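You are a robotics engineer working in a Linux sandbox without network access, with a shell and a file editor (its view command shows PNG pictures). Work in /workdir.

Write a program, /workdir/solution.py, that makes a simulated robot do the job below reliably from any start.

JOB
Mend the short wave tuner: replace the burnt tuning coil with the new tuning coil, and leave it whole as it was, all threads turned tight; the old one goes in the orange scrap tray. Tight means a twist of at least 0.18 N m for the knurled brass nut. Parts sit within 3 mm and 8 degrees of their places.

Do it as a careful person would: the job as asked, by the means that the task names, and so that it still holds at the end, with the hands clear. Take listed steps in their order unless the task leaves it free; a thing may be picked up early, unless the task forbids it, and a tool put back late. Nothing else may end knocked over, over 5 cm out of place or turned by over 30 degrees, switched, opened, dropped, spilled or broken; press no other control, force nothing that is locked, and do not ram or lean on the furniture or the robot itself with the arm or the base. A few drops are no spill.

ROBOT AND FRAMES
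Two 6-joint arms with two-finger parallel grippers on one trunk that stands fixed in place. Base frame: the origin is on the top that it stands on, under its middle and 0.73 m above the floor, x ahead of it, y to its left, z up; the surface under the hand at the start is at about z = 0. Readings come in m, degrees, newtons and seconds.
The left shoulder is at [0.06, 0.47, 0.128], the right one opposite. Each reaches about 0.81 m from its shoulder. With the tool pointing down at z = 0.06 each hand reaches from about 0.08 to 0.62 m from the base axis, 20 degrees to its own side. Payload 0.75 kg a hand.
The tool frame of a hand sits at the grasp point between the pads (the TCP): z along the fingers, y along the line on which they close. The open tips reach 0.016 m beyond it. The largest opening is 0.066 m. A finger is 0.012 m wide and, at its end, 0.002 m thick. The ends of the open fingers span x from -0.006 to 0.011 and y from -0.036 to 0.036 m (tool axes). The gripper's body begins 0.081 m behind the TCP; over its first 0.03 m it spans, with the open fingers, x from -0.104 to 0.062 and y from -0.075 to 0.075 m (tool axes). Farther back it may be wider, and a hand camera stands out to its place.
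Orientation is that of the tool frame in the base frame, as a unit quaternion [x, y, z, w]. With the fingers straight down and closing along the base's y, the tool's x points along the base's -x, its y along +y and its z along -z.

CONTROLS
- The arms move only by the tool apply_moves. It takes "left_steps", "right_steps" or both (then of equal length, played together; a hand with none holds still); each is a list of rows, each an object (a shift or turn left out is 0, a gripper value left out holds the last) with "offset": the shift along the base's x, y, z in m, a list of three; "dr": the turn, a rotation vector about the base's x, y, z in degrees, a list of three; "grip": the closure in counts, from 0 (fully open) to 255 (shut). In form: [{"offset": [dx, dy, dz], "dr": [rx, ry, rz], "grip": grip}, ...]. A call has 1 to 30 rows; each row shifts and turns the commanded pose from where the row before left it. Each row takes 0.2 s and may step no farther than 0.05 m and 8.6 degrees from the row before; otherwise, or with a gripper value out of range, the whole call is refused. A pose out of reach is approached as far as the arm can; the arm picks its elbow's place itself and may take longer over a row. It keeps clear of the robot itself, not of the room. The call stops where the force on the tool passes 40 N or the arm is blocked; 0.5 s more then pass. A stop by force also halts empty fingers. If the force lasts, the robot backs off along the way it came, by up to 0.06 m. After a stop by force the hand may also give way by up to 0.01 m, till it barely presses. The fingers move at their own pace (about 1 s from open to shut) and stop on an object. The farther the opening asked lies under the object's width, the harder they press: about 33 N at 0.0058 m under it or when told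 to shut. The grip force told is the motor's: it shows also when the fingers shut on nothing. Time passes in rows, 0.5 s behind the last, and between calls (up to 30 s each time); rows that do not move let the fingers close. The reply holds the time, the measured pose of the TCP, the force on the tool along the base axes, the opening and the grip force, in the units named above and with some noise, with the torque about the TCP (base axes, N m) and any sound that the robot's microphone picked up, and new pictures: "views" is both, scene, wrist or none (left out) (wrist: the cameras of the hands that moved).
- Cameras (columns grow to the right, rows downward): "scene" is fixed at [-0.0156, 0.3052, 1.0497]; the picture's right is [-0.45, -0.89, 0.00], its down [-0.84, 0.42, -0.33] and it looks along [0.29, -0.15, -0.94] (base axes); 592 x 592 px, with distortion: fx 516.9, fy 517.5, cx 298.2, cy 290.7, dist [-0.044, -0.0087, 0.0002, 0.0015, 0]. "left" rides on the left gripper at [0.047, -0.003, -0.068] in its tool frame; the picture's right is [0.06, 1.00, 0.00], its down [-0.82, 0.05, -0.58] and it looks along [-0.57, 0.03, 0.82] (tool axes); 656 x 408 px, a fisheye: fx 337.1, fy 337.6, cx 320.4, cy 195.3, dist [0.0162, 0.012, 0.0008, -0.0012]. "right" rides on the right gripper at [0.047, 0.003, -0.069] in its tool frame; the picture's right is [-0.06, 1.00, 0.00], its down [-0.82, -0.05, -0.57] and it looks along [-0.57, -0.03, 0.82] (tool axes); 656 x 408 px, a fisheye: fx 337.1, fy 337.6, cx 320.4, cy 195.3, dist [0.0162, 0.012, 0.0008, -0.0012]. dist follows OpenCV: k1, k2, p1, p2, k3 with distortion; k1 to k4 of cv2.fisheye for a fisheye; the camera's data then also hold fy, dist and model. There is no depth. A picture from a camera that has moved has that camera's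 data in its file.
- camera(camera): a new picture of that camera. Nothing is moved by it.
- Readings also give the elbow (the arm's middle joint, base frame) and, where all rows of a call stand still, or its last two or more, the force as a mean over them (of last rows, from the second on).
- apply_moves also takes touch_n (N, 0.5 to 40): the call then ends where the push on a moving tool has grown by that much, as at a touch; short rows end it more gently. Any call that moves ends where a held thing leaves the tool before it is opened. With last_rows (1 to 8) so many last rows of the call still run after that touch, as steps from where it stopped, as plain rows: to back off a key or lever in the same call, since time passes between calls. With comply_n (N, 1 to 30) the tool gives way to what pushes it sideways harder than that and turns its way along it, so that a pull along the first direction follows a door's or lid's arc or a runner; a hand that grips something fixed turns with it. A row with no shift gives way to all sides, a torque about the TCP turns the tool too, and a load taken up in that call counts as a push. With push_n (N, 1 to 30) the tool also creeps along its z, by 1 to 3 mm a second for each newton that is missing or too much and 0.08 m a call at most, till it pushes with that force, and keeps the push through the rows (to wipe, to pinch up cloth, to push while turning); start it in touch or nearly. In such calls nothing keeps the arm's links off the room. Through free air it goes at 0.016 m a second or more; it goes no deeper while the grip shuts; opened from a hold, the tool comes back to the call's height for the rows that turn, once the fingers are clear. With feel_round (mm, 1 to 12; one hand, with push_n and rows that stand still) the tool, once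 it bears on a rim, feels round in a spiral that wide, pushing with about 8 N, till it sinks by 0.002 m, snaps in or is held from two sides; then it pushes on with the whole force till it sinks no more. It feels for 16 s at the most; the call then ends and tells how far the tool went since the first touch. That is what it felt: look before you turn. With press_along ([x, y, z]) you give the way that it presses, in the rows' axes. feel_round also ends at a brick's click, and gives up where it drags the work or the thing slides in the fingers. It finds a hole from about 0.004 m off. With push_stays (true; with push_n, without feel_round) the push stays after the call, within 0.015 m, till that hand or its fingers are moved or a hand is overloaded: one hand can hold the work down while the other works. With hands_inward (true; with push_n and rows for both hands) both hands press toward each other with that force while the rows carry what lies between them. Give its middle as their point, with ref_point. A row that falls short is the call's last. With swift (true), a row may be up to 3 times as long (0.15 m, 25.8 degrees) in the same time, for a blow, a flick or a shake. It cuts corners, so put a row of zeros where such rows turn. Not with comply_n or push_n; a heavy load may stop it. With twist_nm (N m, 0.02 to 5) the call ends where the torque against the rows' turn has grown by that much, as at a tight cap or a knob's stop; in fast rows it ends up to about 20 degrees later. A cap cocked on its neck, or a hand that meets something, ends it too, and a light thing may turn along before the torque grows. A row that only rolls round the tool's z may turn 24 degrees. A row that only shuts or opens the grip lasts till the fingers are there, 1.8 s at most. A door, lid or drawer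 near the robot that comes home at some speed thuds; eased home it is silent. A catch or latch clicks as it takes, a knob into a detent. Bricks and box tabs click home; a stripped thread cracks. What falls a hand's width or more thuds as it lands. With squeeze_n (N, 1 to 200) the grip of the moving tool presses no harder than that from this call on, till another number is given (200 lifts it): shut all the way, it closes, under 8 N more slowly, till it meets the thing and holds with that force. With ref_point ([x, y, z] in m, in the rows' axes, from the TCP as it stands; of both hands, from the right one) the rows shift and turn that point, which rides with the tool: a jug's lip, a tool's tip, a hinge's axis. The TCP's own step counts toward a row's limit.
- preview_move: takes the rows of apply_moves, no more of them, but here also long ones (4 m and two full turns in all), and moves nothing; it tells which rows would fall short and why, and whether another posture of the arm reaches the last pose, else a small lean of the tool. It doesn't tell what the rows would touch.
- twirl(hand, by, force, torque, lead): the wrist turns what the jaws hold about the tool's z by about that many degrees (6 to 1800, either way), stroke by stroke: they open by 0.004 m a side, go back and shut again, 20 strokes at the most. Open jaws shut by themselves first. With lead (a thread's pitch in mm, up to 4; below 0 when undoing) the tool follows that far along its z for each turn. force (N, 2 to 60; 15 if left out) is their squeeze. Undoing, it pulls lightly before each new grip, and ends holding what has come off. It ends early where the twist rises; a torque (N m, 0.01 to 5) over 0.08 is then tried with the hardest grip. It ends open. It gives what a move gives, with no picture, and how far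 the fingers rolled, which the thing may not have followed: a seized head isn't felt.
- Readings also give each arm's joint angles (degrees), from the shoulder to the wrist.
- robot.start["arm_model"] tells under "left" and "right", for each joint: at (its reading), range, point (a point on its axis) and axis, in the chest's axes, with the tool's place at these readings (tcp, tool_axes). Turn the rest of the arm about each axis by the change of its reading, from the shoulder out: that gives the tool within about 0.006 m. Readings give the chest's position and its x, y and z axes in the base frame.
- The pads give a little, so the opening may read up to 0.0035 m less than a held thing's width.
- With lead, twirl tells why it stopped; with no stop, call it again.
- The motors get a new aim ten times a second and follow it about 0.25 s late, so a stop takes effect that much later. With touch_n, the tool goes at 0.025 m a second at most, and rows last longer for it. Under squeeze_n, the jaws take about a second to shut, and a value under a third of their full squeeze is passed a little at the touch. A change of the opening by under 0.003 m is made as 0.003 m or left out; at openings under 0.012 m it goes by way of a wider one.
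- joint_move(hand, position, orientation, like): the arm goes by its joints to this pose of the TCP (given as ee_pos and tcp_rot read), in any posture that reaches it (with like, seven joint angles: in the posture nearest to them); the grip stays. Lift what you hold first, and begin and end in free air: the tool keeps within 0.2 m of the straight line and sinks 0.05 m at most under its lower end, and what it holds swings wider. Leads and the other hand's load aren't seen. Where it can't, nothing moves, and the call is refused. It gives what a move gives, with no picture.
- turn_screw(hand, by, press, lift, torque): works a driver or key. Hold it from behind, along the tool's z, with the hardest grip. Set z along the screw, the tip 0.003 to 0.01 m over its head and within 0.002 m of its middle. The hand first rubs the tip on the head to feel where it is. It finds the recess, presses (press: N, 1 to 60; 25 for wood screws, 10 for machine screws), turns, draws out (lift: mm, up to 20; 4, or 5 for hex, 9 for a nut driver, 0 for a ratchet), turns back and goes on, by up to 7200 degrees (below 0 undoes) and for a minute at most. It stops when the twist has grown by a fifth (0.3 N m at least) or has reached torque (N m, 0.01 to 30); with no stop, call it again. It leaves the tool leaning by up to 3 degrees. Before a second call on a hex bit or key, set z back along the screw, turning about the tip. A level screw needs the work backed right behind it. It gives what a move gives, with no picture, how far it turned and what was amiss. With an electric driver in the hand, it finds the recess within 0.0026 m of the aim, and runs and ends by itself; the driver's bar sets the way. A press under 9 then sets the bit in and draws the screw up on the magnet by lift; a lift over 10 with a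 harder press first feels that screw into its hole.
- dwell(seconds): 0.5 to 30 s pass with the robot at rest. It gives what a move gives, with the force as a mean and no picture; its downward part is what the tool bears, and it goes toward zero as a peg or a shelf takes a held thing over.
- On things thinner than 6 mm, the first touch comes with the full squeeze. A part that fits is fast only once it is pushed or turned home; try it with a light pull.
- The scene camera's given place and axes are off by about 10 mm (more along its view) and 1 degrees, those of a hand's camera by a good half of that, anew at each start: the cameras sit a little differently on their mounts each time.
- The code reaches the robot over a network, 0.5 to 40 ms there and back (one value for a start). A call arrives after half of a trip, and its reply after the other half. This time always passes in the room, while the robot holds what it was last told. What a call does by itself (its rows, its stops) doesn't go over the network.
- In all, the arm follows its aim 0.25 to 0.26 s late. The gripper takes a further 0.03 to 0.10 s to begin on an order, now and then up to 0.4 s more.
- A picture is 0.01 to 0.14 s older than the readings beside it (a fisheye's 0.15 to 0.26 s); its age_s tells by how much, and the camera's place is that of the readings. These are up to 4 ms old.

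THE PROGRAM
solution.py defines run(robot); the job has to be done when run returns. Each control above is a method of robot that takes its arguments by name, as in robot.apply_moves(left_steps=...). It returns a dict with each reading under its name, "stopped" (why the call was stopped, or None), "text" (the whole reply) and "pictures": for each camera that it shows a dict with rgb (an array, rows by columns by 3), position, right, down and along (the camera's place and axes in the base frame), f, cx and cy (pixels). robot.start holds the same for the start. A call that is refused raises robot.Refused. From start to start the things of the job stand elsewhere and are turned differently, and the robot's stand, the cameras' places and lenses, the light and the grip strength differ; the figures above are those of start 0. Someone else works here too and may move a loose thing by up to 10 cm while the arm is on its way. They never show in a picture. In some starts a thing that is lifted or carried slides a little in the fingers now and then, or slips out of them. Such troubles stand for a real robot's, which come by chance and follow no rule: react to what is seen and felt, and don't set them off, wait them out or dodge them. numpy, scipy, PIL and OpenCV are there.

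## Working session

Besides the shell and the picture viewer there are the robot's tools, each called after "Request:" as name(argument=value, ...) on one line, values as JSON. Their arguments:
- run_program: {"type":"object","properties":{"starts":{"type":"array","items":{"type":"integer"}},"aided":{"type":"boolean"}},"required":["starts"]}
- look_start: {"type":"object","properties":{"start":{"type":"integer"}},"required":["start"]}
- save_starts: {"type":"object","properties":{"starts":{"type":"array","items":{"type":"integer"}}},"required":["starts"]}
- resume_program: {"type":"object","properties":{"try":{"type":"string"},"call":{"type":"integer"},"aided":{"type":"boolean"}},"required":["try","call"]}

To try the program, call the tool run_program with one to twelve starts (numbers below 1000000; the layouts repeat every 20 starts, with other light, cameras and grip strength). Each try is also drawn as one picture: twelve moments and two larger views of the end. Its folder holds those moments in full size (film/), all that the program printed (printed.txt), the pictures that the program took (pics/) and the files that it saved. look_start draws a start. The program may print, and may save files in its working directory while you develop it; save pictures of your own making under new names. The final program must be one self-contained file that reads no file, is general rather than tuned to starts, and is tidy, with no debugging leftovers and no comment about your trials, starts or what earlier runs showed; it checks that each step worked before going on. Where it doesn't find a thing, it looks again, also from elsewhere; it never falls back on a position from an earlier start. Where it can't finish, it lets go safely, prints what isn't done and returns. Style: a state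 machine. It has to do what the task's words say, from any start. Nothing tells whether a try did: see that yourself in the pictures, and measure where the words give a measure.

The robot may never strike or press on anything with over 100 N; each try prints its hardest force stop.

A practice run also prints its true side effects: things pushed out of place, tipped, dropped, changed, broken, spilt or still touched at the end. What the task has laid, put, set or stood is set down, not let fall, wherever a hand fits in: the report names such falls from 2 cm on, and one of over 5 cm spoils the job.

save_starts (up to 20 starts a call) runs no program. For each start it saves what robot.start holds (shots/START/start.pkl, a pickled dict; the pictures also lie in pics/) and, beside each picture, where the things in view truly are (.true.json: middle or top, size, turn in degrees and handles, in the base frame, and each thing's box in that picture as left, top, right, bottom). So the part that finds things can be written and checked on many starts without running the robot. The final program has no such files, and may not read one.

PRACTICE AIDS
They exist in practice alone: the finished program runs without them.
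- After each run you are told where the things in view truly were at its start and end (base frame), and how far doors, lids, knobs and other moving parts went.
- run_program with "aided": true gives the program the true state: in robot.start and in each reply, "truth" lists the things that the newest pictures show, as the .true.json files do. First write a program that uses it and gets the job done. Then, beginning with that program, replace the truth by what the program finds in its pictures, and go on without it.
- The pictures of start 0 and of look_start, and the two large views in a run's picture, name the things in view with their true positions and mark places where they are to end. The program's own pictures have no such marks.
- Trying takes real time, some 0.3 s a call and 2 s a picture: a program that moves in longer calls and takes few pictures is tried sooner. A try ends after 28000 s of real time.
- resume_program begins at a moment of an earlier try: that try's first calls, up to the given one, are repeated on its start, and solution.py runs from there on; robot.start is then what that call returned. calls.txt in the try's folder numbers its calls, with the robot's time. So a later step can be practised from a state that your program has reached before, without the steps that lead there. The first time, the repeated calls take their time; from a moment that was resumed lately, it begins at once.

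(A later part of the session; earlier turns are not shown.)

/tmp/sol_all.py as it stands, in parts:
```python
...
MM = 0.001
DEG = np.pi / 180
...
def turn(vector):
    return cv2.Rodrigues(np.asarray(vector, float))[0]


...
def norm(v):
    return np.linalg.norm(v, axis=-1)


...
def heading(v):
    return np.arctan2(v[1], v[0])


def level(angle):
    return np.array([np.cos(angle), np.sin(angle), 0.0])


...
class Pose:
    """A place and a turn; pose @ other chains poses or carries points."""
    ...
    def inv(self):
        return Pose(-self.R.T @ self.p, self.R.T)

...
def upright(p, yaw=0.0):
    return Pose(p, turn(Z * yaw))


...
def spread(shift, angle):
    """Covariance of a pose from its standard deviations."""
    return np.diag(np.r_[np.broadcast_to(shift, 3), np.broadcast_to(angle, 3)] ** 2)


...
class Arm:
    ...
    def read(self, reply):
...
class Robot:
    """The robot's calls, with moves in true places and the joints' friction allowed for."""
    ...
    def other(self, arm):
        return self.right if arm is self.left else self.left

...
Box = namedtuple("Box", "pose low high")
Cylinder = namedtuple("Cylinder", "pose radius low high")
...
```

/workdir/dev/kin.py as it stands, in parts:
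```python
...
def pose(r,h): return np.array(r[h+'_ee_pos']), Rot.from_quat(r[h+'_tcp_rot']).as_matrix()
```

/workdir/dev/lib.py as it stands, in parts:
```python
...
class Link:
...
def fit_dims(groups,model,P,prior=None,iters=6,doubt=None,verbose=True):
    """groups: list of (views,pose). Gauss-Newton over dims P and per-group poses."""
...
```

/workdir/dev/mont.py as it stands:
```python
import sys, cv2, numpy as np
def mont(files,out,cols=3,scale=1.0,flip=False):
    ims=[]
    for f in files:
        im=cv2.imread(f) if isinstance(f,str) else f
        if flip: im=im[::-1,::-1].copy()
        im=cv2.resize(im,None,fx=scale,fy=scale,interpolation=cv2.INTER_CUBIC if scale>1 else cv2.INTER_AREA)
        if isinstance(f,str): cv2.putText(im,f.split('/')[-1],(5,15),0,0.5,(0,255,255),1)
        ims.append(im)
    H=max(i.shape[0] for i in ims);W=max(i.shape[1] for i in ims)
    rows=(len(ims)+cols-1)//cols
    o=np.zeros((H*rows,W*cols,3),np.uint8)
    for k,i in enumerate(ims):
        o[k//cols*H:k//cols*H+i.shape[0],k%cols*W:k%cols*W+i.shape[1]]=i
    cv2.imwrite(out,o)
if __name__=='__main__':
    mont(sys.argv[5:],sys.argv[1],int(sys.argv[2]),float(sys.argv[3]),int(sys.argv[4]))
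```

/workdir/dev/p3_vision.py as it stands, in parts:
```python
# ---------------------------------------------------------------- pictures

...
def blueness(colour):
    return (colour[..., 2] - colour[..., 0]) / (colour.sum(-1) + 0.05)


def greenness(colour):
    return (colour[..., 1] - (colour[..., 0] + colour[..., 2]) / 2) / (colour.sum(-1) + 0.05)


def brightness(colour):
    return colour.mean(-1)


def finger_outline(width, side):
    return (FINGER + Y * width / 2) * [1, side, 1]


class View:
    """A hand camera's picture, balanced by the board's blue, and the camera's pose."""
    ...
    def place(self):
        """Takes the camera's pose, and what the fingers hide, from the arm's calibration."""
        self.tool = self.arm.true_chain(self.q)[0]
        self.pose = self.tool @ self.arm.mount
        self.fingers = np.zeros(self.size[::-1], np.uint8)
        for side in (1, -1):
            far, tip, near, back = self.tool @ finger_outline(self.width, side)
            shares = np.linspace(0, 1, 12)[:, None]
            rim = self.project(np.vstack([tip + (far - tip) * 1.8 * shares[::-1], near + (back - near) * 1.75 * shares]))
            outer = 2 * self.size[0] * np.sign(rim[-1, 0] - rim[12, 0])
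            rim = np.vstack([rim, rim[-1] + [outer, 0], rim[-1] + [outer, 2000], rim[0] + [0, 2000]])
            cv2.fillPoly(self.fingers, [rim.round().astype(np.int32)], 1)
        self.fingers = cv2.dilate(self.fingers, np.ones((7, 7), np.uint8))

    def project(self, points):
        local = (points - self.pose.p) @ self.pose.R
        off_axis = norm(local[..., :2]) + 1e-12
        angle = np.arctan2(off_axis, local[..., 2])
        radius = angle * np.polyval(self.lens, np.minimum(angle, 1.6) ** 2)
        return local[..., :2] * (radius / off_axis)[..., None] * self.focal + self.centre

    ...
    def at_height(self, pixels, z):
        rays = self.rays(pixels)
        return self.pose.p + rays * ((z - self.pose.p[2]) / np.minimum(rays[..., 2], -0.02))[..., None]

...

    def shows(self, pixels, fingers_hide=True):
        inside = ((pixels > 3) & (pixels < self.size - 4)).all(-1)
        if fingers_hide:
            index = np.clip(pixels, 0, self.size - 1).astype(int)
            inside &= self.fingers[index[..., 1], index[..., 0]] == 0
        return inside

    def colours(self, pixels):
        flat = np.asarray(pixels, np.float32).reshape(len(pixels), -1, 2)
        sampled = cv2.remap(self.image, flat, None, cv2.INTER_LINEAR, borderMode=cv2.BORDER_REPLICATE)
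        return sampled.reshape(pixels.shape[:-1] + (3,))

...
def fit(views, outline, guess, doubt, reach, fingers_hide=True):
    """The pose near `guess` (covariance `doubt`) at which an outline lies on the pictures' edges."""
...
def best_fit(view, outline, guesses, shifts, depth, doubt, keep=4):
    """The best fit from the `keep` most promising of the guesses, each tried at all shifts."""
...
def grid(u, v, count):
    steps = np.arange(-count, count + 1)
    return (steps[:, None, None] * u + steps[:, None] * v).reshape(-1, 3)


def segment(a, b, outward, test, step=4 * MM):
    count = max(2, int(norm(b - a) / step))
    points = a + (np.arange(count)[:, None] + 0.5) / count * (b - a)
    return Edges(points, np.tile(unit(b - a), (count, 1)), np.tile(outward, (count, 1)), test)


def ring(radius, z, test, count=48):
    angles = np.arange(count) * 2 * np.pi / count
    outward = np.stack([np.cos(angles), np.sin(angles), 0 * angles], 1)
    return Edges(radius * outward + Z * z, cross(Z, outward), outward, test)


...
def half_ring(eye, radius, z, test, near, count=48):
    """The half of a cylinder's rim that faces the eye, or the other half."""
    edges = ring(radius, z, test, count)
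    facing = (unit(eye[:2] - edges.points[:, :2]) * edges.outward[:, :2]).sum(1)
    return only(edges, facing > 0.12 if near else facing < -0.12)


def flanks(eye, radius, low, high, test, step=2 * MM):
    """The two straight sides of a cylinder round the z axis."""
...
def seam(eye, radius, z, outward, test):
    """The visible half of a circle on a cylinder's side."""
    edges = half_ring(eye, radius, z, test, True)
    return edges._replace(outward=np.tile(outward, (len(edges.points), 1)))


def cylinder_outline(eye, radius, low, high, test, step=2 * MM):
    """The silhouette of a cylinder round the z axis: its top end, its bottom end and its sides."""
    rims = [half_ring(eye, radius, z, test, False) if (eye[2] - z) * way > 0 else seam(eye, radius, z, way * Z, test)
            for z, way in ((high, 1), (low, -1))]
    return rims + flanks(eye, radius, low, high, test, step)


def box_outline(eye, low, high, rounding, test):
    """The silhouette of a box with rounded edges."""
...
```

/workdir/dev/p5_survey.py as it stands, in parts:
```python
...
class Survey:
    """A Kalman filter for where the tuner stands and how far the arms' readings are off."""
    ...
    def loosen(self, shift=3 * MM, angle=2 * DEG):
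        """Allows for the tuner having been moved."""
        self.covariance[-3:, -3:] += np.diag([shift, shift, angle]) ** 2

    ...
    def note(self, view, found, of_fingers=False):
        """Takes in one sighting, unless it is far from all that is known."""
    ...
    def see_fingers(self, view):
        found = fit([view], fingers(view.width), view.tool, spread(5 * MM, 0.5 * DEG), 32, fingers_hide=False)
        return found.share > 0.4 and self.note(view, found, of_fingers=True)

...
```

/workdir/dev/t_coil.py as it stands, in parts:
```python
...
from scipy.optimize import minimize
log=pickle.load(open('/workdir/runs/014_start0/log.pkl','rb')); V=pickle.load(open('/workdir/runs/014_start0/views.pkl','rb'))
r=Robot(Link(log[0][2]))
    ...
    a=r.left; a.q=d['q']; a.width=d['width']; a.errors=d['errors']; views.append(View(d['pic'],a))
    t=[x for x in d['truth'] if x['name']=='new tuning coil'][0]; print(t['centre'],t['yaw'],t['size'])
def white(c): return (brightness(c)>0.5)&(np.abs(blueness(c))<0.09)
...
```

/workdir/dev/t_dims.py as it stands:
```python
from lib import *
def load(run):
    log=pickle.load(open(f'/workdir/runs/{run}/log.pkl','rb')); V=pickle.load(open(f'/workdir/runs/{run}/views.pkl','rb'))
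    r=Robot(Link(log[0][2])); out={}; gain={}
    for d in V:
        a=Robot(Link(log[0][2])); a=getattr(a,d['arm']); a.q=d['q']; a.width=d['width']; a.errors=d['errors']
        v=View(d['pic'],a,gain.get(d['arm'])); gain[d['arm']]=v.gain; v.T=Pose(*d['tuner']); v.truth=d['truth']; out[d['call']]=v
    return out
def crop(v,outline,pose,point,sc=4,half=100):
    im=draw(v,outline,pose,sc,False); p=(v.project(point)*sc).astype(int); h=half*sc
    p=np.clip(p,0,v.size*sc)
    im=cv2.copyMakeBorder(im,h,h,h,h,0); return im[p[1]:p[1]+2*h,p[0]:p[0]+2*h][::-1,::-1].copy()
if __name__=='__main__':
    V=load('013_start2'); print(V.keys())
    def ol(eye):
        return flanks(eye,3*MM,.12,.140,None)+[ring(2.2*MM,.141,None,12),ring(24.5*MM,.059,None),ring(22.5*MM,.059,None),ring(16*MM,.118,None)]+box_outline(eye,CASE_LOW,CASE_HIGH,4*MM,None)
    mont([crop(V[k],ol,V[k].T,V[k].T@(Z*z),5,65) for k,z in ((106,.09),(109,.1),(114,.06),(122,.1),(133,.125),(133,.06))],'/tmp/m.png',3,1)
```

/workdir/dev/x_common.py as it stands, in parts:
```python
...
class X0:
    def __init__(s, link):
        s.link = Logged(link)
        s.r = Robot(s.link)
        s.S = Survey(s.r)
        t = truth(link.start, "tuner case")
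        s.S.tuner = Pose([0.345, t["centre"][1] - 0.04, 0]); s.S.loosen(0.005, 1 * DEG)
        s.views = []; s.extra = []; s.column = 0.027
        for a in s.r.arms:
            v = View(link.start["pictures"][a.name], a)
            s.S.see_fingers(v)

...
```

View /tmp/m.png

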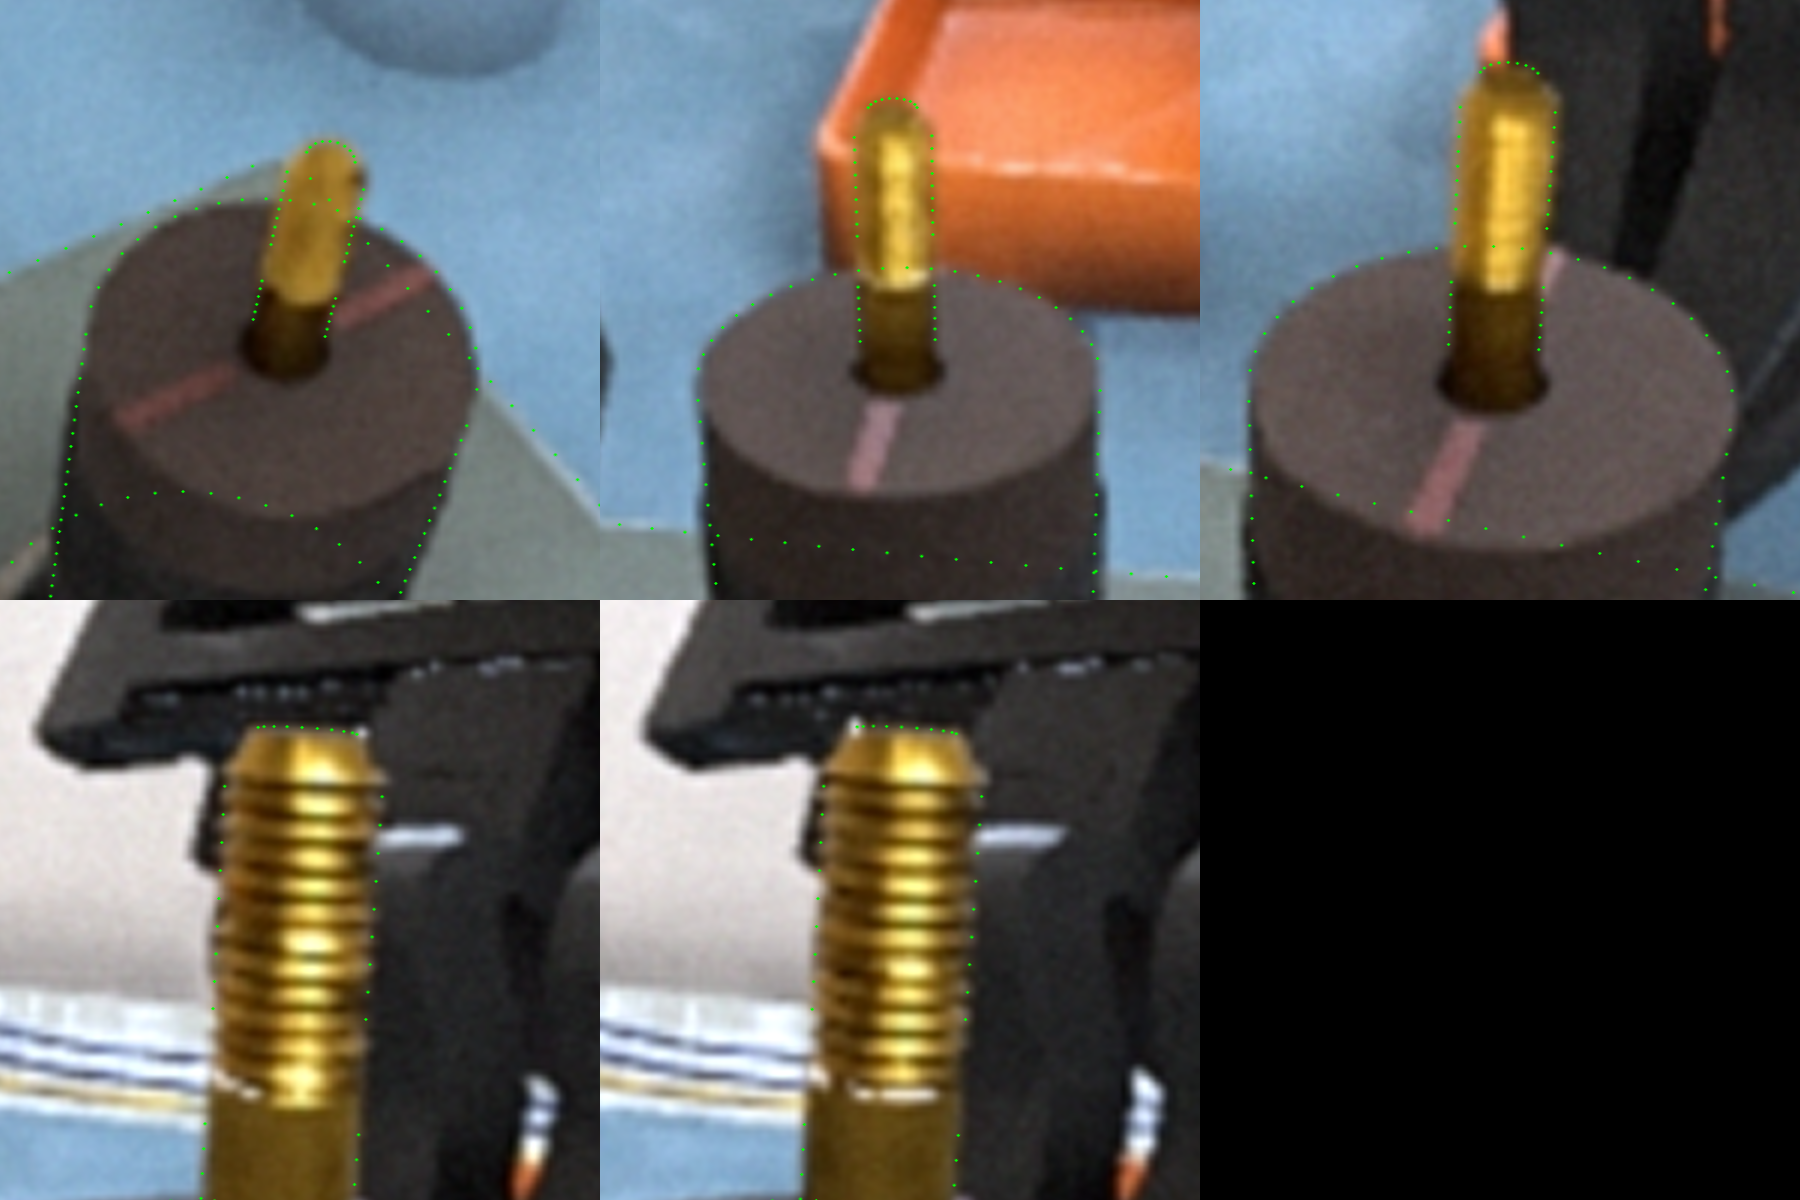

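View /tmp/m2.png

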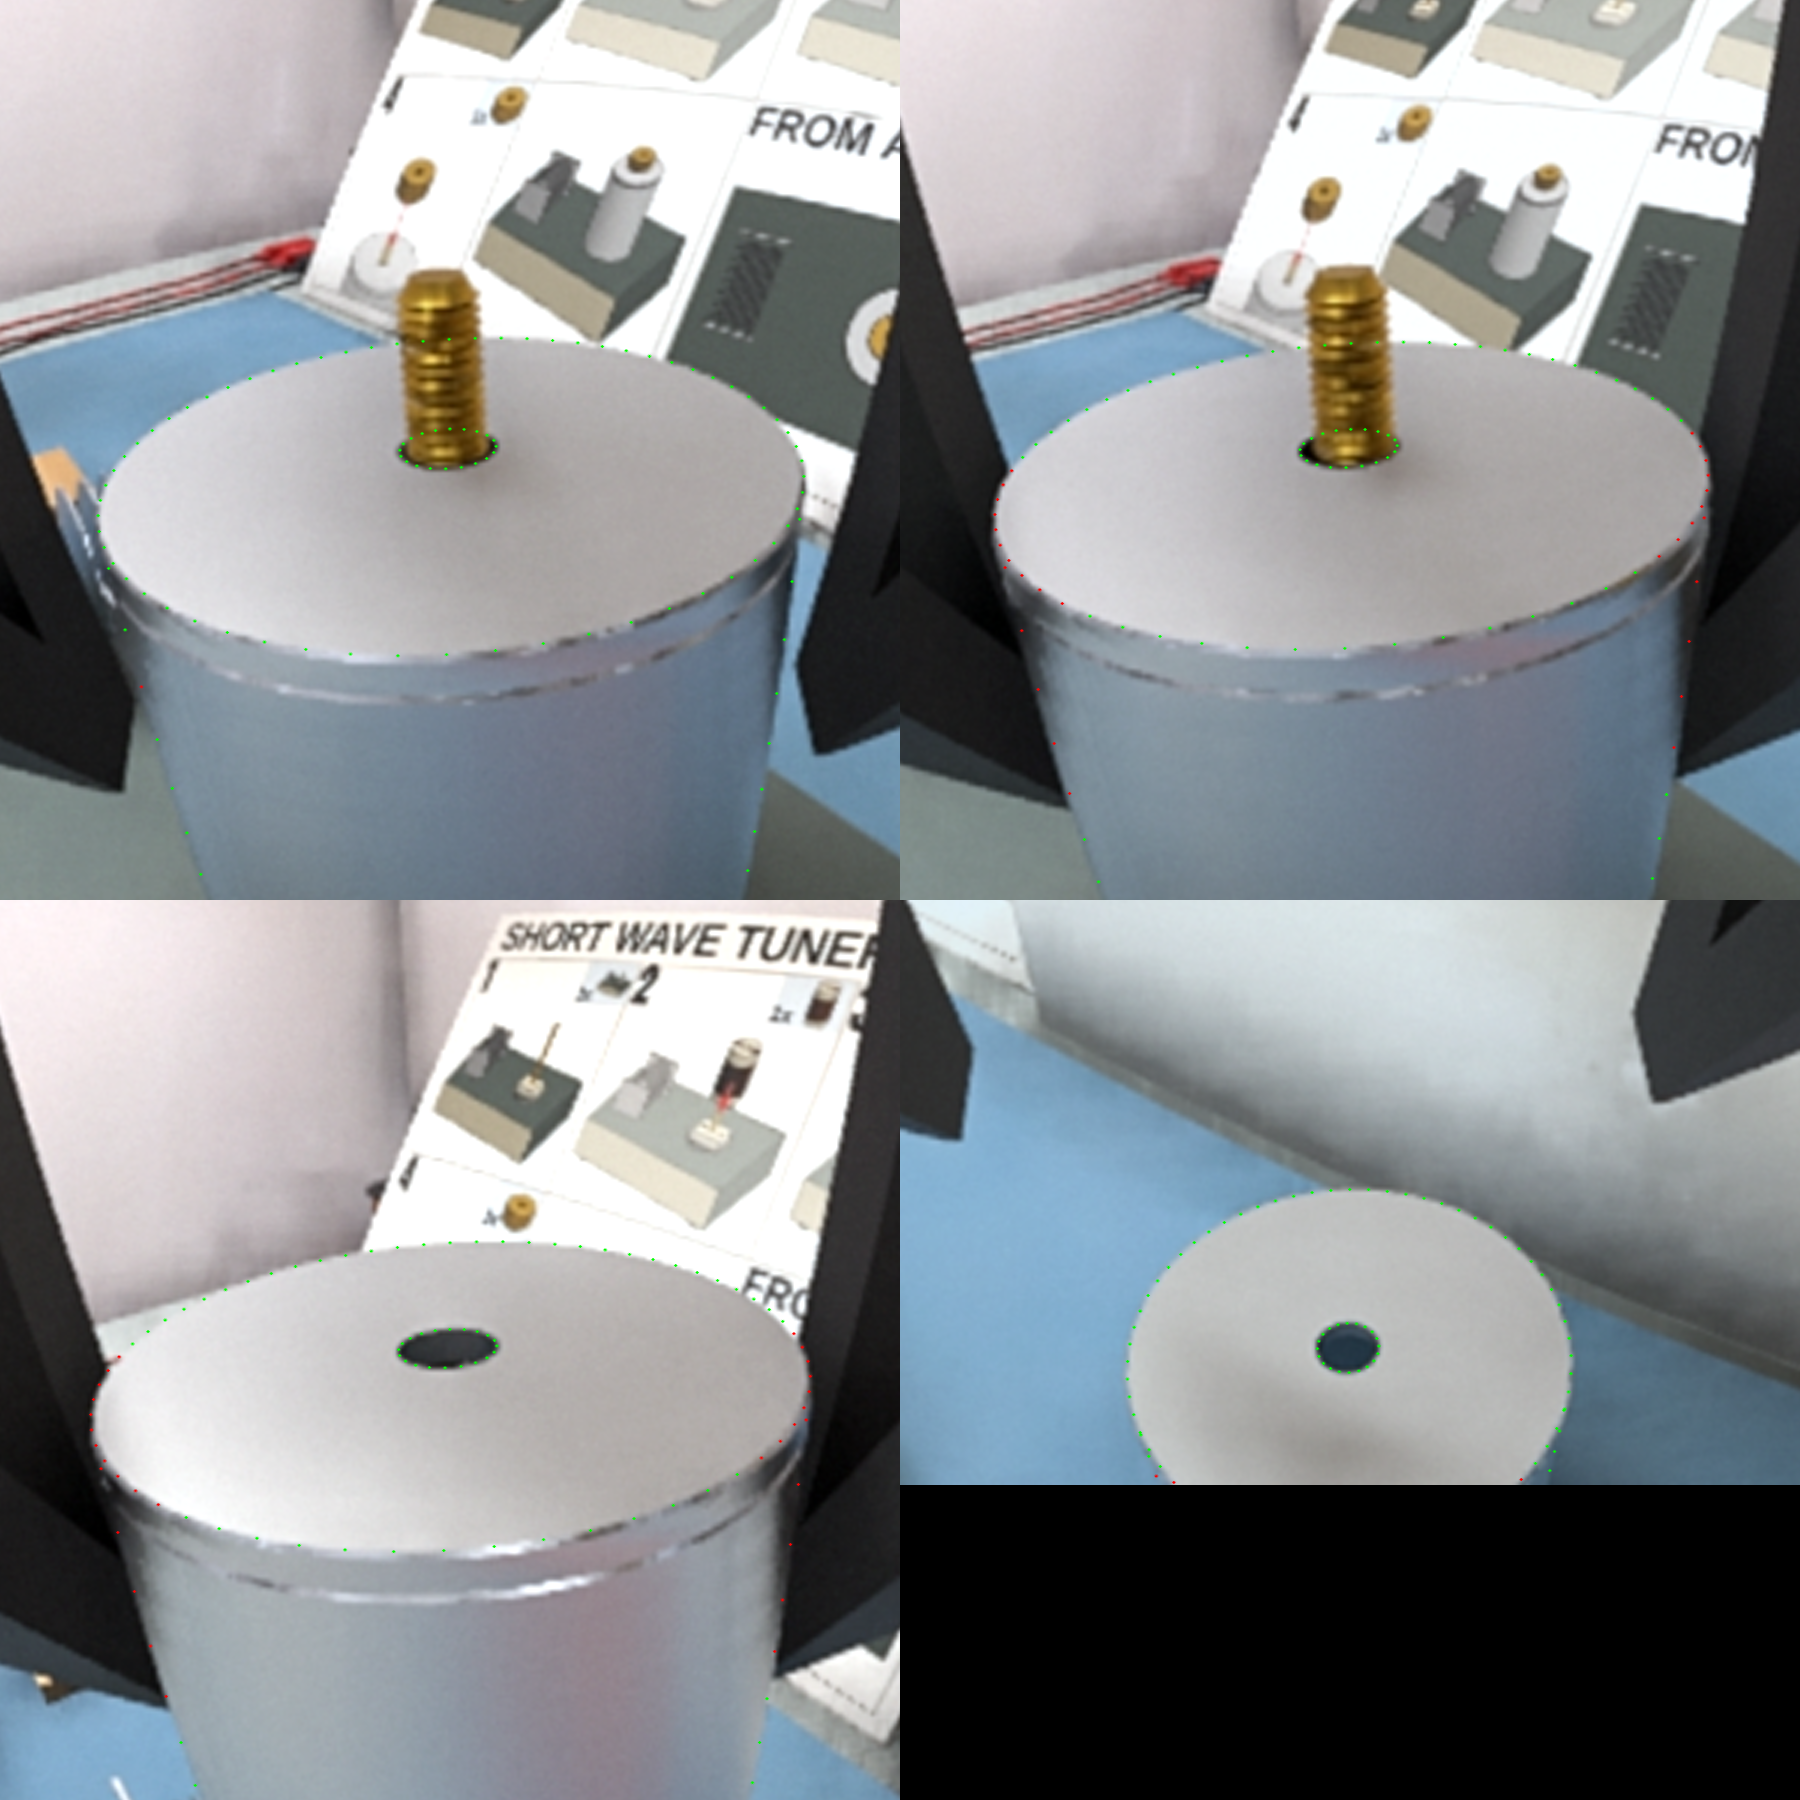

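```bash
cd /workdir/dev; cat > p4_things.py <<'E'
# ---------------------------------------------------------------- the things

# The tuner's frame has its origin under the rod, at the height of the base frame.
BOARD_TOP, TRAY_FLOOR, DECK, ROD_TOP = 0.010, 0.014, 0.056, 0.141
ROD_RADIUS, PIN_LENGTH = 2.9 * MM, 8 * MM
CAPACITOR = np.array([[-0.025, 0.08, DECK], [0.035, 0.12, 0.094]])


def is_board(colour):
    return blueness(colour) > 0.1


def is_case(colour):
    return (np.abs(blueness(colour) - 0.03) < 0.045) & (np.abs(brightness(colour) - 0.45) < 0.22)


def is_brass(colour):
    return (blueness(colour) < -0.15) & (greenness(colour) > 0.022)


def is_orange(colour):
    return (blueness(colour) < -0.22) & (greenness(colour) < -0.01)


def is_wood(colour):
    return (np.abs(blueness(colour) + 0.18) < 0.09) & (np.abs(greenness(colour) - 0.005) < 0.022)


def is_pale(colour):
    return (np.abs(blueness(colour)) < 0.075) & (brightness(colour) > 0.5)


def is_burnt(colour):
    return (brightness(colour) < 0.33 + 0.2 * (blueness(colour) < -0.03)) & (np.abs(blueness(colour) + 0.06) < 0.11)


def is_metal(colour):
    return (np.abs(blueness(colour) - 0.02) < 0.09) & (brightness(colour) > 0.33)


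def ends(colour):
    """The test for an edge at which a colour ends."""
    return lambda inside, outside: colour(inside) & ~colour(outside)


def meets(colour, other):
    return lambda inside, outside: colour(inside) & other(outside)


def pale_edge(inside, outside):
    return is_pale(inside) & (norm(inside - outside) > 0.16)


def hole_edge(inside, outside):
    return is_pale(inside) & ((brightness(outside) < 0.7 * brightness(inside)) | is_brass(outside))


def finger_edge(inside, outside):
    return (brightness(inside) < 0.33) & (brightness(outside) > brightness(inside) + 0.12)


def fingers(width):
    def outline(eye):
        edges = []
        for side in (1, -1):
            corners = finger_outline(width, side)
            for a, b in zip(corners, corners[1:]):
                edges.append(segment(a + 0.07 * (b - a), b - 0.07 * (b - a), a + b - 2 * corners.mean(0),
                                     finger_edge, 1.5 * MM))
        return edges
    return outline


def hole(eye):
    """The rim of the bore in a part's top face."""
    rim = ring(3.66 * MM, 0.0, hole_edge, 20)
    return [rim._replace(outward=-rim.outward)] if eye[2] > 0.25 * norm(eye) else []


class Block:
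    """A box that stands on the board."""

    def __init__(self, name, colour, low, high, rounding, test):
        self.name, self.colour, self.rounding, self.test = name, colour, rounding, test
        self.low, self.high = np.array(low), np.array(high)
        self.size = min(self.high[:2] - self.low[:2]) / 2
        self.doubt = spread([self.size / 5, self.size / 5, 3 * MM], [1 * DEG, 1 * DEG, 8 * DEG])

    def outline(self, eye):
        return box_outline(eye, self.low, self.high, self.rounding, self.test)

    def solid(self, pose):
        return Box(pose, self.low, self.high)

    def rests(self, view, pixel, ground):
        """The poses in which the thing would show at `pixel`."""
        middle = view.at_height(pixel, self.high[2]) - Z * self.high[2]
        centred = Pose((self.low + self.high) * [-0.5, -0.5, 0])
        return [upright(middle, yaw) @ centred for yaw in np.arange(-90, 270, 12) * DEG]


class Part:
    """A round part; its frame lies in the middle of its top face, with z out of that face."""

    pins = 0.0
    doubt = spread(4 * MM, 5 * DEG)

    def __init__(self):
        self.size = self.radius
        self.length = self.height + self.pins

    def solid(self, pose):
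        return Cylinder(pose, self.radius, -self.length, 0)

    def standing(self, place):
        return Pose(place + Z * self.length)

    def lying(self, place, way):
        """The part on its side over `place`, with its top towards the heading `way`."""
        return Pose(place + Z * self.radius + level(way) * self.length / 2, turn(Z * way) @ turn(Y * np.pi / 2))

    def rests(self, view, pixel, ground):
        """The poses in which the part would show at `pixel`."""
        top, side = (view.at_height(pixel, ground + rise) - Z * rise for rise in (self.length, self.radius))
        return [self.standing(top)] + [self.lying(side, way) for way in np.arange(0, 360, 15) * DEG]


class Nut(Part):
    name, colour = "nut", staticmethod(is_brass)
    radius, height, home = 12.55 * MM, 13 * MM, ROD_TOP

    def outline(self, eye):
        return cylinder_outline(eye, self.radius, -self.height, 0, ends(is_brass))


class Can(Part):
    name, colour = "can", staticmethod(is_pale)
    radius, height, home = 26.05 * MM, 72 * MM, 0.128

    def outline(self, eye):
        edges = cylinder_outline(eye, self.radius, -self.height, 0, meets(is_metal, is_board), 5 * MM)
        if eye[2] > 0.15 * norm(eye):
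            edges[0] = ring(self.radius, 0, pale_edge, 64)
        return edges + hole(eye)


class Coil(Part):
    radius, height, pins, home = 16 * MM, 52 * MM, PIN_LENGTH, 0.118


class NewCoil(Coil):
    name, colour = "new coil", staticmethod(is_orange)

    def outline(self, eye):
        first, last, joint = -12 * MM, -44 * MM, meets(is_pale, is_orange)
        return (cylinder_outline(eye, self.radius, -self.height, 0, pale_edge)[:2] + hole(eye)
                + flanks(eye, self.radius, first, 0, pale_edge) + flanks(eye, self.radius, -self.height, last, pale_edge)
                + flanks(eye, self.radius + 0.3 * MM, last, first, ends(is_orange))
                + [seam(eye, self.radius, first, -Z, joint), seam(eye, self.radius, last, Z, joint)])


class BurntCoil(Coil):
    name, colour = "burnt coil", staticmethod(is_burnt)

    def outline(self, eye):
        return cylinder_outline(eye, self.radius, -self.height, 0, ends(is_burnt))


NUT, CAN, NEW, BURNT = Nut(), Can(), NewCoil(), BurntCoil()
TUNER = Block("tuner", is_case, (-0.06, -0.055, 0.016), (0.06, 0.135, DECK), 4 * MM, meets(is_case, is_board))
TRAY = Block("scrap tray", is_orange, (-0.05, -0.065, BOARD_TOP), (0.05, 0.065, 0.04), 4 * MM, ends(is_orange))
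STAND = Block("coil stand", is_wood, (-0.022, -0.022, BOARD_TOP), (0.022, 0.022, 0.02), 1 * MM, ends(is_wood))


def closed_tuner(eye):
    return TUNER.outline(eye) + [ring(CAN.radius, CAN.home, pale_edge),
                                 half_ring(eye, NUT.radius, NUT.home, ends(is_brass), False, 40)]


def open_tuner(low):
    """The outline of the tuner's case and of its rod, which is bare down to `low`."""
    def outline(eye):
        return (TUNER.outline(eye) + flanks(eye, ROD_RADIUS, low, ROD_TOP - 1.8 * MM, ends(is_brass), 1.2 * MM)
                + [half_ring(eye, 1.9 * MM, ROD_TOP, ends(is_brass), False, 20)])
    return outline


def patches(view, thing, count=5):
    """Pixels in the middle of patches that have about the thing's colour and size."""
    mask = thing.colour(cv2.blur(view.image, (3, 3))).astype(np.uint8)
    mask = cv2.morphologyEx(mask, cv2.MORPH_CLOSE, np.ones((5, 5), np.uint8)) * (view.hidden == 0)
    depth = cv2.distanceTransform(np.pad(mask, 1), cv2.DIST_L2, 5)[1:-1, 1:-1]
    peaks = (depth > 2.5) & (depth == cv2.dilate(depth, np.ones((15, 15), np.uint8)))
    pixels = np.argwhere(peaks)[:, ::-1].astype(float)
    places = view.at_height(pixels, 0.03)
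    sizes = depth[peaks] * norm(places - view.pose.p) / view.focal[0] / thing.size
    chosen = []
    for k in np.argsort(np.abs(sizes - 0.9)):
        apart = all(norm(places[k] - places[other]) > 1.3 * thing.size for other in chosen)
        if apart and 0.25 < sizes[k] < 2.2 and norm(places[k] - view.pose.p) < 0.6:
            chosen.append(k)
    return pixels[chosen[:count]]


def search(view, thing, outline, guesses, doubt):
    """The best fit of a thing at or near one of the guessed poses, which may be far off."""
    step = max(2.5 * MM, thing.size / 6)
    return best_fit(view, outline, guesses, grid(X * step, Y * step, int(thing.size / step)), step, doubt)


E
python3 - <<'E'
s=open('p3_vision.py').read()
s=s.replace("self.fingers","self.hidden").replace("fingers_hide","hiding")
open('p3_vision.py','w').write(s)
s=open('p5_survey.py').read()
s=s.replace("fingers_hide","hiding")
open('p5_survey.py','w').write(s)
E
cat > t_search.py <<'E'
from lib import *
import json,time
names={TUNER:'tuner case',TRAY:'orange scrap tray',NEW:'new tuning coil',STAND:None}
for s in range(int(sys.argv[1]),int(sys.argv[2])):
    st=pickle.load(open(f'/workdir/shots/{s}/start.pkl','rb')); r=Robot(Link(st)); S=Survey(r)
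    T={t['name']:t for t in json.load(open(f'/workdir/shots/{s}/pics/000_scene.true.json'))['things'] if 'centre' in t}
    S.loosen(0.1,1); first=True; ims=[]
    for a in r.arms:
        v=View(st['pictures'][a.name],a); okf=S.see_fingers(v); t0=time.time()
        G=[g for px in patches(v,TUNER,3) for g in TUNER.rests(v,px,0)]
        f=search(v,TUNER,closed_tuner,G,spread(15*MM,4*DEG))
        out=f'{s} {a.name[0]} {okf} tuner {f.found} {f.share:.2f} {(f.pose.p*1e3).round()} yaw {heading(f.pose.R[:,0])/DEG:.0f} t{time.time()-t0:.1f}'
        if first: S.tuner=upright(f.pose.p*[1,1,0],heading(f.pose.R[:,0])); first=False
        ok=S.note(v,f); out+=f' {ok} err {(S.tuner.p[:2]-np.array(T["tuner case"]["centre"][:2])+[0,.04])*1e3}'
        for th in (TRAY,STAND,NEW):
            G=[g for px in patches(v,th) for g in th.rests(v,px,BOARD_TOP)]
            if not G: continue
            f=search(v,th,th.outline,G,th.doubt)
            c=f.pose@(-Z*getattr(th,'length',0)/2)
            out+=f' | {th.name[:6]} {f.found} {f.share:.2f} '+(f'{((c[:2]-T[names[th]]["centre"][:2])*1e3).round()}' if names[th] in T else f'{(c*1e3).round()}')
        print(out,f't{time.time()-t0:.1f}')
E
python3 t_search.py 0 10 > /tmp/a.txt & python3 t_search.py 10 20 > /tmp/b.txt; wait; cat /tmp/a.txt /tmp/b.txt
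```

```text
0 l True tuner 107 0.61 [350.  66.  -5.] yaw -1 t0.7 True err [-6.45 -5.38] | scrap  69 0.91 [ -7. -14.] | coil s 41 0.93 [335. 331.  16.] | new co 126 0.91 [-2.  1.] t1.4
0 r True tuner 62 0.43 [352.  84.   3.] yaw 2 t0.7 True err [-5.12 -1.21] | scrap  93 0.96 [-5. -4.] | coil s 22 0.59 [342. 335.   1.] | new co 78 0.57 [-2.  0.] t1.5
1 l True tuner 143 0.74 [345.  59.  -2.] yaw 3 t0.7 True err [13.66  4.42] | scrap  35 0.81 [ 9. 18.] | coil s 23 0.52 [335. 344.   1.] | new co 121 0.88 [-7. 11.] t1.5
1 r True tuner 105 0.62 [343.  61.  -2.] yaw 3 t0.7 True err [ 1.13 -0.08] | scrap  80 0.82 [ 9. -2.] | coil s 31 0.70 [336. 334.   5.] t1.1
2 l True tuner 131 0.76 [352. -24. -19.] yaw -1 t0.7 True err [-13.27 -10.61] | scrap  62 0.87 [-23. -17.] | coil s 22 0.50 [333. 229.   1.] | new co 30 0.94 [-6. -8.] t1.2
2 r True tuner 71 0.46 [351. -38.   2.] yaw -4 t0.7 True err [-3.25 -4.1 ] | scrap  109 0.98 [-6. -6.] | coil s 22 0.58 [345. 232.  -0.] | new co 55 0.58 [ 2. -4.] t1.3
3 l True tuner 127 0.76 [337. -46.   3.] yaw 1 t0.7 True err [5.21 7.02] | scrap  51 0.91 [14.  4.] | coil s 28 0.64 [336. 246.   7.] | new co 70 0.86 [-2.  5.] t1.4
3 r True tuner 120 0.58 [348. -59.  -8.] yaw 2 t0.7 True err [0.7 4.5] | scrap  95 0.93 [6. 3.] | coil s 22 0.50 [336. 240.   4.] | new co 47 0.64 [-4.  1.] t1.3
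4 l True tuner 118 0.56 [326.  51.   3.] yaw 2 t0.7 True err [13.37 14.58] | scrap  52 0.91 [26. 14.] | coil s 31 0.70 [338. 351.  12.] | new co 38 0.93 [ 3. 12.] t1.3
4 r True tuner 78 0.56 [332.  50.  -6.] yaw 2 t0.7 True err [3.82 1.47] | scrap  75 0.77 [10.  0.] | coil s 37 0.84 [338. 330.   7.] | new co 103 0.65 [1. 1.] t1.5
5 l True tuner 95 0.57 [ 346. -103.    2.] yaw -2 t0.7 True err [-16.43  -3.47] | scrap  54 0.89 [-24.  -5.] | coil s 42 0.95 [332. 182.  16.] | new co 93 0.66 [-1. -4.] t1.4
5 r True tuner 124 0.73 [330. -76.   5.] yaw 2 t0.7 True err [-5.09 -2.74] | scrap  92 1.00 [-3. -4.] | coil s 21 0.48 [ 324. -689.   -2.] t1.2
6 l True tuner 141 0.83 [348. -30.  -8.] yaw -4 t0.7 True err [-16.33  -6.84] | scrap  55 0.92 [-35.  -4.] | coil s 32 0.73 [342. 231.  10.] | new co 102 0.72 [ 9. -0.] t1.8
6 r False tuner 105 0.61 [329. -39.   1.] yaw -0 t0.7 True err [-6.31 -4.65] | scrap  104 0.95 [-15.  -7.] | coil s 20 0.45 [348. 233.  -1.] | new co 71 0.44 [ 2. -3.] t1.3
7 l True tuner 134 0.82 [332.  -2.   2.] yaw -1 t0.7 True err [-0.27  5.78] | scrap  33 0.73 [-15.  20.] | coil s 32 0.73 [337. 294.  10.] | new co 108 0.78 [ 4. 13.] t1.5
7 r True tuner 137 0.75 [342.  -3.  -4.] yaw -2 t0.7 True err [0.76 3.75] | scrap  102 0.96 [1. 4.] | coil s 19 0.43 [341. 295.  -0.] t1.0
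8 l True tuner 121 0.69 [361.  68.  -3.] yaw 2 t0.7 True err [-4.18 -4.61] | scrap  103 0.99 [  3. -14.] | coil s 33 0.75 [327. 332.  11.] | new co 110 0.79 [-8. -5.] t1.4
8 r True tuner 76 0.53 [334.  59.  -1.] yaw -1 t0.7 True err [-3.81 -6.1 ] | scrap  79 0.78 [ 2. -7.] | coil s 34 0.85 [331. 321.   5.] | new co 92 0.58 [-7. -7.] t1.5
9 l True tuner 160 0.81 [355. -18. -10.] yaw -0 t0.7 True err [-1.06 -2.75] | scrap  67 0.89 [-3. -2.] | coil s 21 0.48 [347. 238.  -2.] | new co 125 0.91 [4. 0.] t1.5
9 r True tuner 122 0.66 [355. -64.  -4.] yaw 0 t0.7 True err [3.78 0.74] | scrap  64 0.74 [5. 0.] | coil s 35 0.80 [343. 236.   6.] | new co 82 0.59 [ 3. -1.] t1.8
10 l True tuner 105 0.66 [368. -29.  -1.] yaw -0 t0.7 True err [-12.37 -10.69] | scrap  64 0.89 [-13. -20.] | coil s 30 0.86 [331. 228.   8.] | new co 95 0.60 [ -6. -10.] t1.4
10 r True tuner 154 0.72 [336. -29.   5.] yaw -1 t0.7 True err [-2.36 -6.57] | scrap  114 0.98 [-1. -9.] | coil s 22 0.71 [341. 230.  -0.] t1.2
11 l True tuner 126 0.73 [333. -40.  -3.] yaw -2 t0.7 True err [ 1.24 -0.25] | scrap  55 0.80 [-4. -2.] | coil s 41 0.93 [345. 235.  12.] | new co 103 0.89 [12.  3.] t1.4
11 r True tuner 162 0.79 [349. -35.   1.] yaw -3 t0.7 True err [-0.47 -1.14] | scrap  105 0.91 [-10.  -1.] | coil s 20 0.45 [352. 236.   2.] | new co 55 0.60 [14. 10.] t1.4
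12 l True tuner 135 0.82 [330. -11.  11.] yaw -0 t0.7 True err [ 3.52 10.08] | scrap  32 0.78 [-11.  25.] | coil s 32 0.73 [338. 298.  10.] | new co 99 0.61 [ 1. 10.] t1.5
12 r True tuner 117 0.72 [357.   3.  -2.] yaw -4 t0.7 True err [-6.17  4.1 ] | scrap  78 0.76 [-13.   3.] | coil s 29 0.66 [343. 288.   6.] | new co 73 0.53 [ 2. -3.] t1.3
13 l True tuner 139 0.81 [345. -39.  -4.] yaw -2 t0.7 True err [-10.18  -3.44] | scrap  49 0.91 [-19.  -3.] | coil s 32 0.73 [336. 235.   9.] | new co 90 0.65 [ 1. -5.] t1.6
13 r True tuner 132 0.67 [354. -43.  -2.] yaw -2 t0.7 True err [-3.47 -0.61] | scrap  115 0.99 [-7. -2.] | coil s 22 0.55 [345. 235.  -0.] t1.1
14 l True tuner 124 0.67 [350.  43.   3.] yaw 1 t0.7 True err [-6.36 -0.74] | scrap  60 0.92 [ 2. -2.] | coil s 31 0.70 [327. 337.   8.] | new co 84 0.94 [-10.  -0.] t1.3
14 r True tuner 93 0.62 [350.  43.  -4.] yaw -1 t0.5 True err [-3.64  2.55] | scrap  70 0.77 [7. 1.] | coil s 25 0.57 [330. 339.   4.] | new co 83 0.59 [-7.  1.] t1.3
15 l True tuner 103 0.66 [355. -81.  -5.] yaw -0 t0.7 True err [-5.97 -8.85] | scrap  73 0.91 [ -5. -19.] | coil s 42 0.95 [335. 176.  15.] | new co 115 0.82 [ 1. -8.] t1.4
15 r True tuner 122 0.55 [316. -76.   3.] yaw 4 t0.7 True err [ 1.45 -7.11] | scrap  102 0.89 [10. -9.] | coil s 25 0.57 [337. 185.   1.] | new co 105 0.76 [-2. -5.] t1.4
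16 l True tuner 91 0.57 [332.  66.  -5.] yaw -3 t0.7 True err [1.22 1.73] | scrap  56 0.89 [-6.  1.] | coil s 41 0.93 [349. 338.  16.] | new co 129 0.93 [12.  3.] t1.5
16 r True tuner 89 0.57 [339.  64.   1.] yaw 1 t0.7 True err [ 2.28 -1.58] | scrap  76 0.78 [ 1. -4.] | coil s 29 0.66 [347. 333.   5.] | new co 73 0.52 [  5. -10.] t1.3
17 l True tuner 107 0.68 [348. -84.  -3.] yaw 4 t0.7 True err [15.25  9.19] | scrap  58 0.72 [35. 10.] | coil s 30 0.68 [331. 196.   9.] | new co 125 0.92 [-3.  5.] t1.5
17 r True tuner 158 0.69 [351. -77.   6.] yaw 2 t0.7 True err [-5.26 -1.79] | scrap  114 0.98 [-4. -2.] | coil s 19 0.43 [ 298. -739.   -1.] | new co 46 0.72 [-6.  7.] t1.5
18 l True tuner 87 0.55 [345.  47.   3.] yaw 2 t0.7 True err [4.06 3.45] | scrap  53 0.91 [15.  3.] | coil s 42 0.95 [330. 339.  14.] | new co 84 0.93 [-3.  1.] t1.5
18 r True tuner 82 0.53 [336.  61.  -3.] yaw 1 t0.7 True err [-1.99 -2.42] | scrap  78 0.76 [ 5. -5.] | coil s 22 0.63 [336. 329.   1.] | new co 81 0.59 [-4. -5.] t1.4
19 l True tuner 107 0.66 [360. -82.  -3.] yaw 2 t0.7 True err [ 1.77 -0.86] | scrap  72 0.97 [15. -8.] | coil s 41 0.93 [329. 184.  16.] | new co 101 0.63 [-11.   0.] t1.4
19 r True tuner 140 0.74 [351. -86.   1.] yaw -3 t0.7 True err [-1.73 -2.23] | scrap  68 1.00 [-3. -3.] | coil s 14 0.67 [ 318. -690.   -0.] t1.1
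```

```bash
cd /workdir/dev; cat > t_dims3.py <<'E'
from t_dims import *
V=load('014_start0'); K=list(V)[3:]
vs=[V[k] for k in K]
def mod(P): return lambda eye: box_outline(eye,np.array([-P[0],-P[1],.01]),np.array([P[0],P[1],P[2]]),0.5*MM,lambda i,o:(blueness(i)<-0.02)&is_board(o))
v=vs[2]; f=search(v,STAND,STAND.outline,[g for px in patches(v,STAND) for g in STAND.rests(v,px,0.01)],STAND.doubt); print(f.pose.p,f.share,heading(f.pose.R[:,0])/DEG)
g=upright(f.pose.p*[1,1,0],heading(f.pose.R[:,0]))
P,poses=fit_dims([([v],fit([v],mod([.02,.02,.02]),g,spread(np.array([3,3,.5])*MM,[.002,.002,.1]),20).pose) for v in vs[:5]],mod,np.array([20,20,20.])*MM,iters=8,doubt=spread(np.array([3,3,.7])*MM,[.002,.002,.1]))
mont([crop(v,mod(P),p,p@(Z*.015),3,90) for v,p in zip(vs,poses)],'/tmp/m.png',3,1)
for v,p in zip(vs,poses):
    e=mod(P)(p.inv()@v.pose.p)
    pts=np.array([[0,0,.02],[.0205,0,.015],[-.0205,0,.015],[0,.0205,.015],[0,-.0205,.015]])+[.0,0,0]; pts[0,0]=.01
    c=v.colours(v.project(p@pts)); print(blueness(c),greenness(c),brightness(c))
E
python3 t_dims3.py
```

```text
[0.33 0.33 0.01] 0.9090909090909091 -89.56964015716959
[20.74 21.18 20.18] 0.42 1000.0
[21.91 22.18 20.18] 0.43 1000.0
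[21.71 21.86 20.16] 0.42 1000.0
[21.69 21.84 20.16] 0.43 1000.0
[21.04 21.21 20.23] 0.43 1000.0
[20.72 20.22 20.4 ] 0.43 1000.0
[20.71 20.01 20.44] 0.43 1000.0
[20.72 19.97 20.41] 0.43 1000.0
[-0.15 -0.1  -0.15 -0.17 -0.17] [0.   0.   0.01 0.   0.  ] [0.73 0.68 0.72 0.63 0.68]
[-0.18 -0.09 -0.19 -0.18 -0.04] [ 0.01  0.    0.01  0.01 -0.  ] [0.62 0.24 0.61 0.64 0.33]
[-0.19 -0.14 -0.2  -0.19 -0.11] [-0.    0.    0.    0.01 -0.  ] [0.57 0.22 0.57 0.63 0.28]
[0.13 0.13 0.13 0.15 0.12] [0.01 0.01 0.   0.01 0.  ] [0.42 0.48 0.36 0.5  0.39]
[-0.18 -0.17 -0.19 -0.16 -0.13] [0.01 0.   0.   0.01 0.  ] [0.66 0.62 0.61 0.76 0.22]
```

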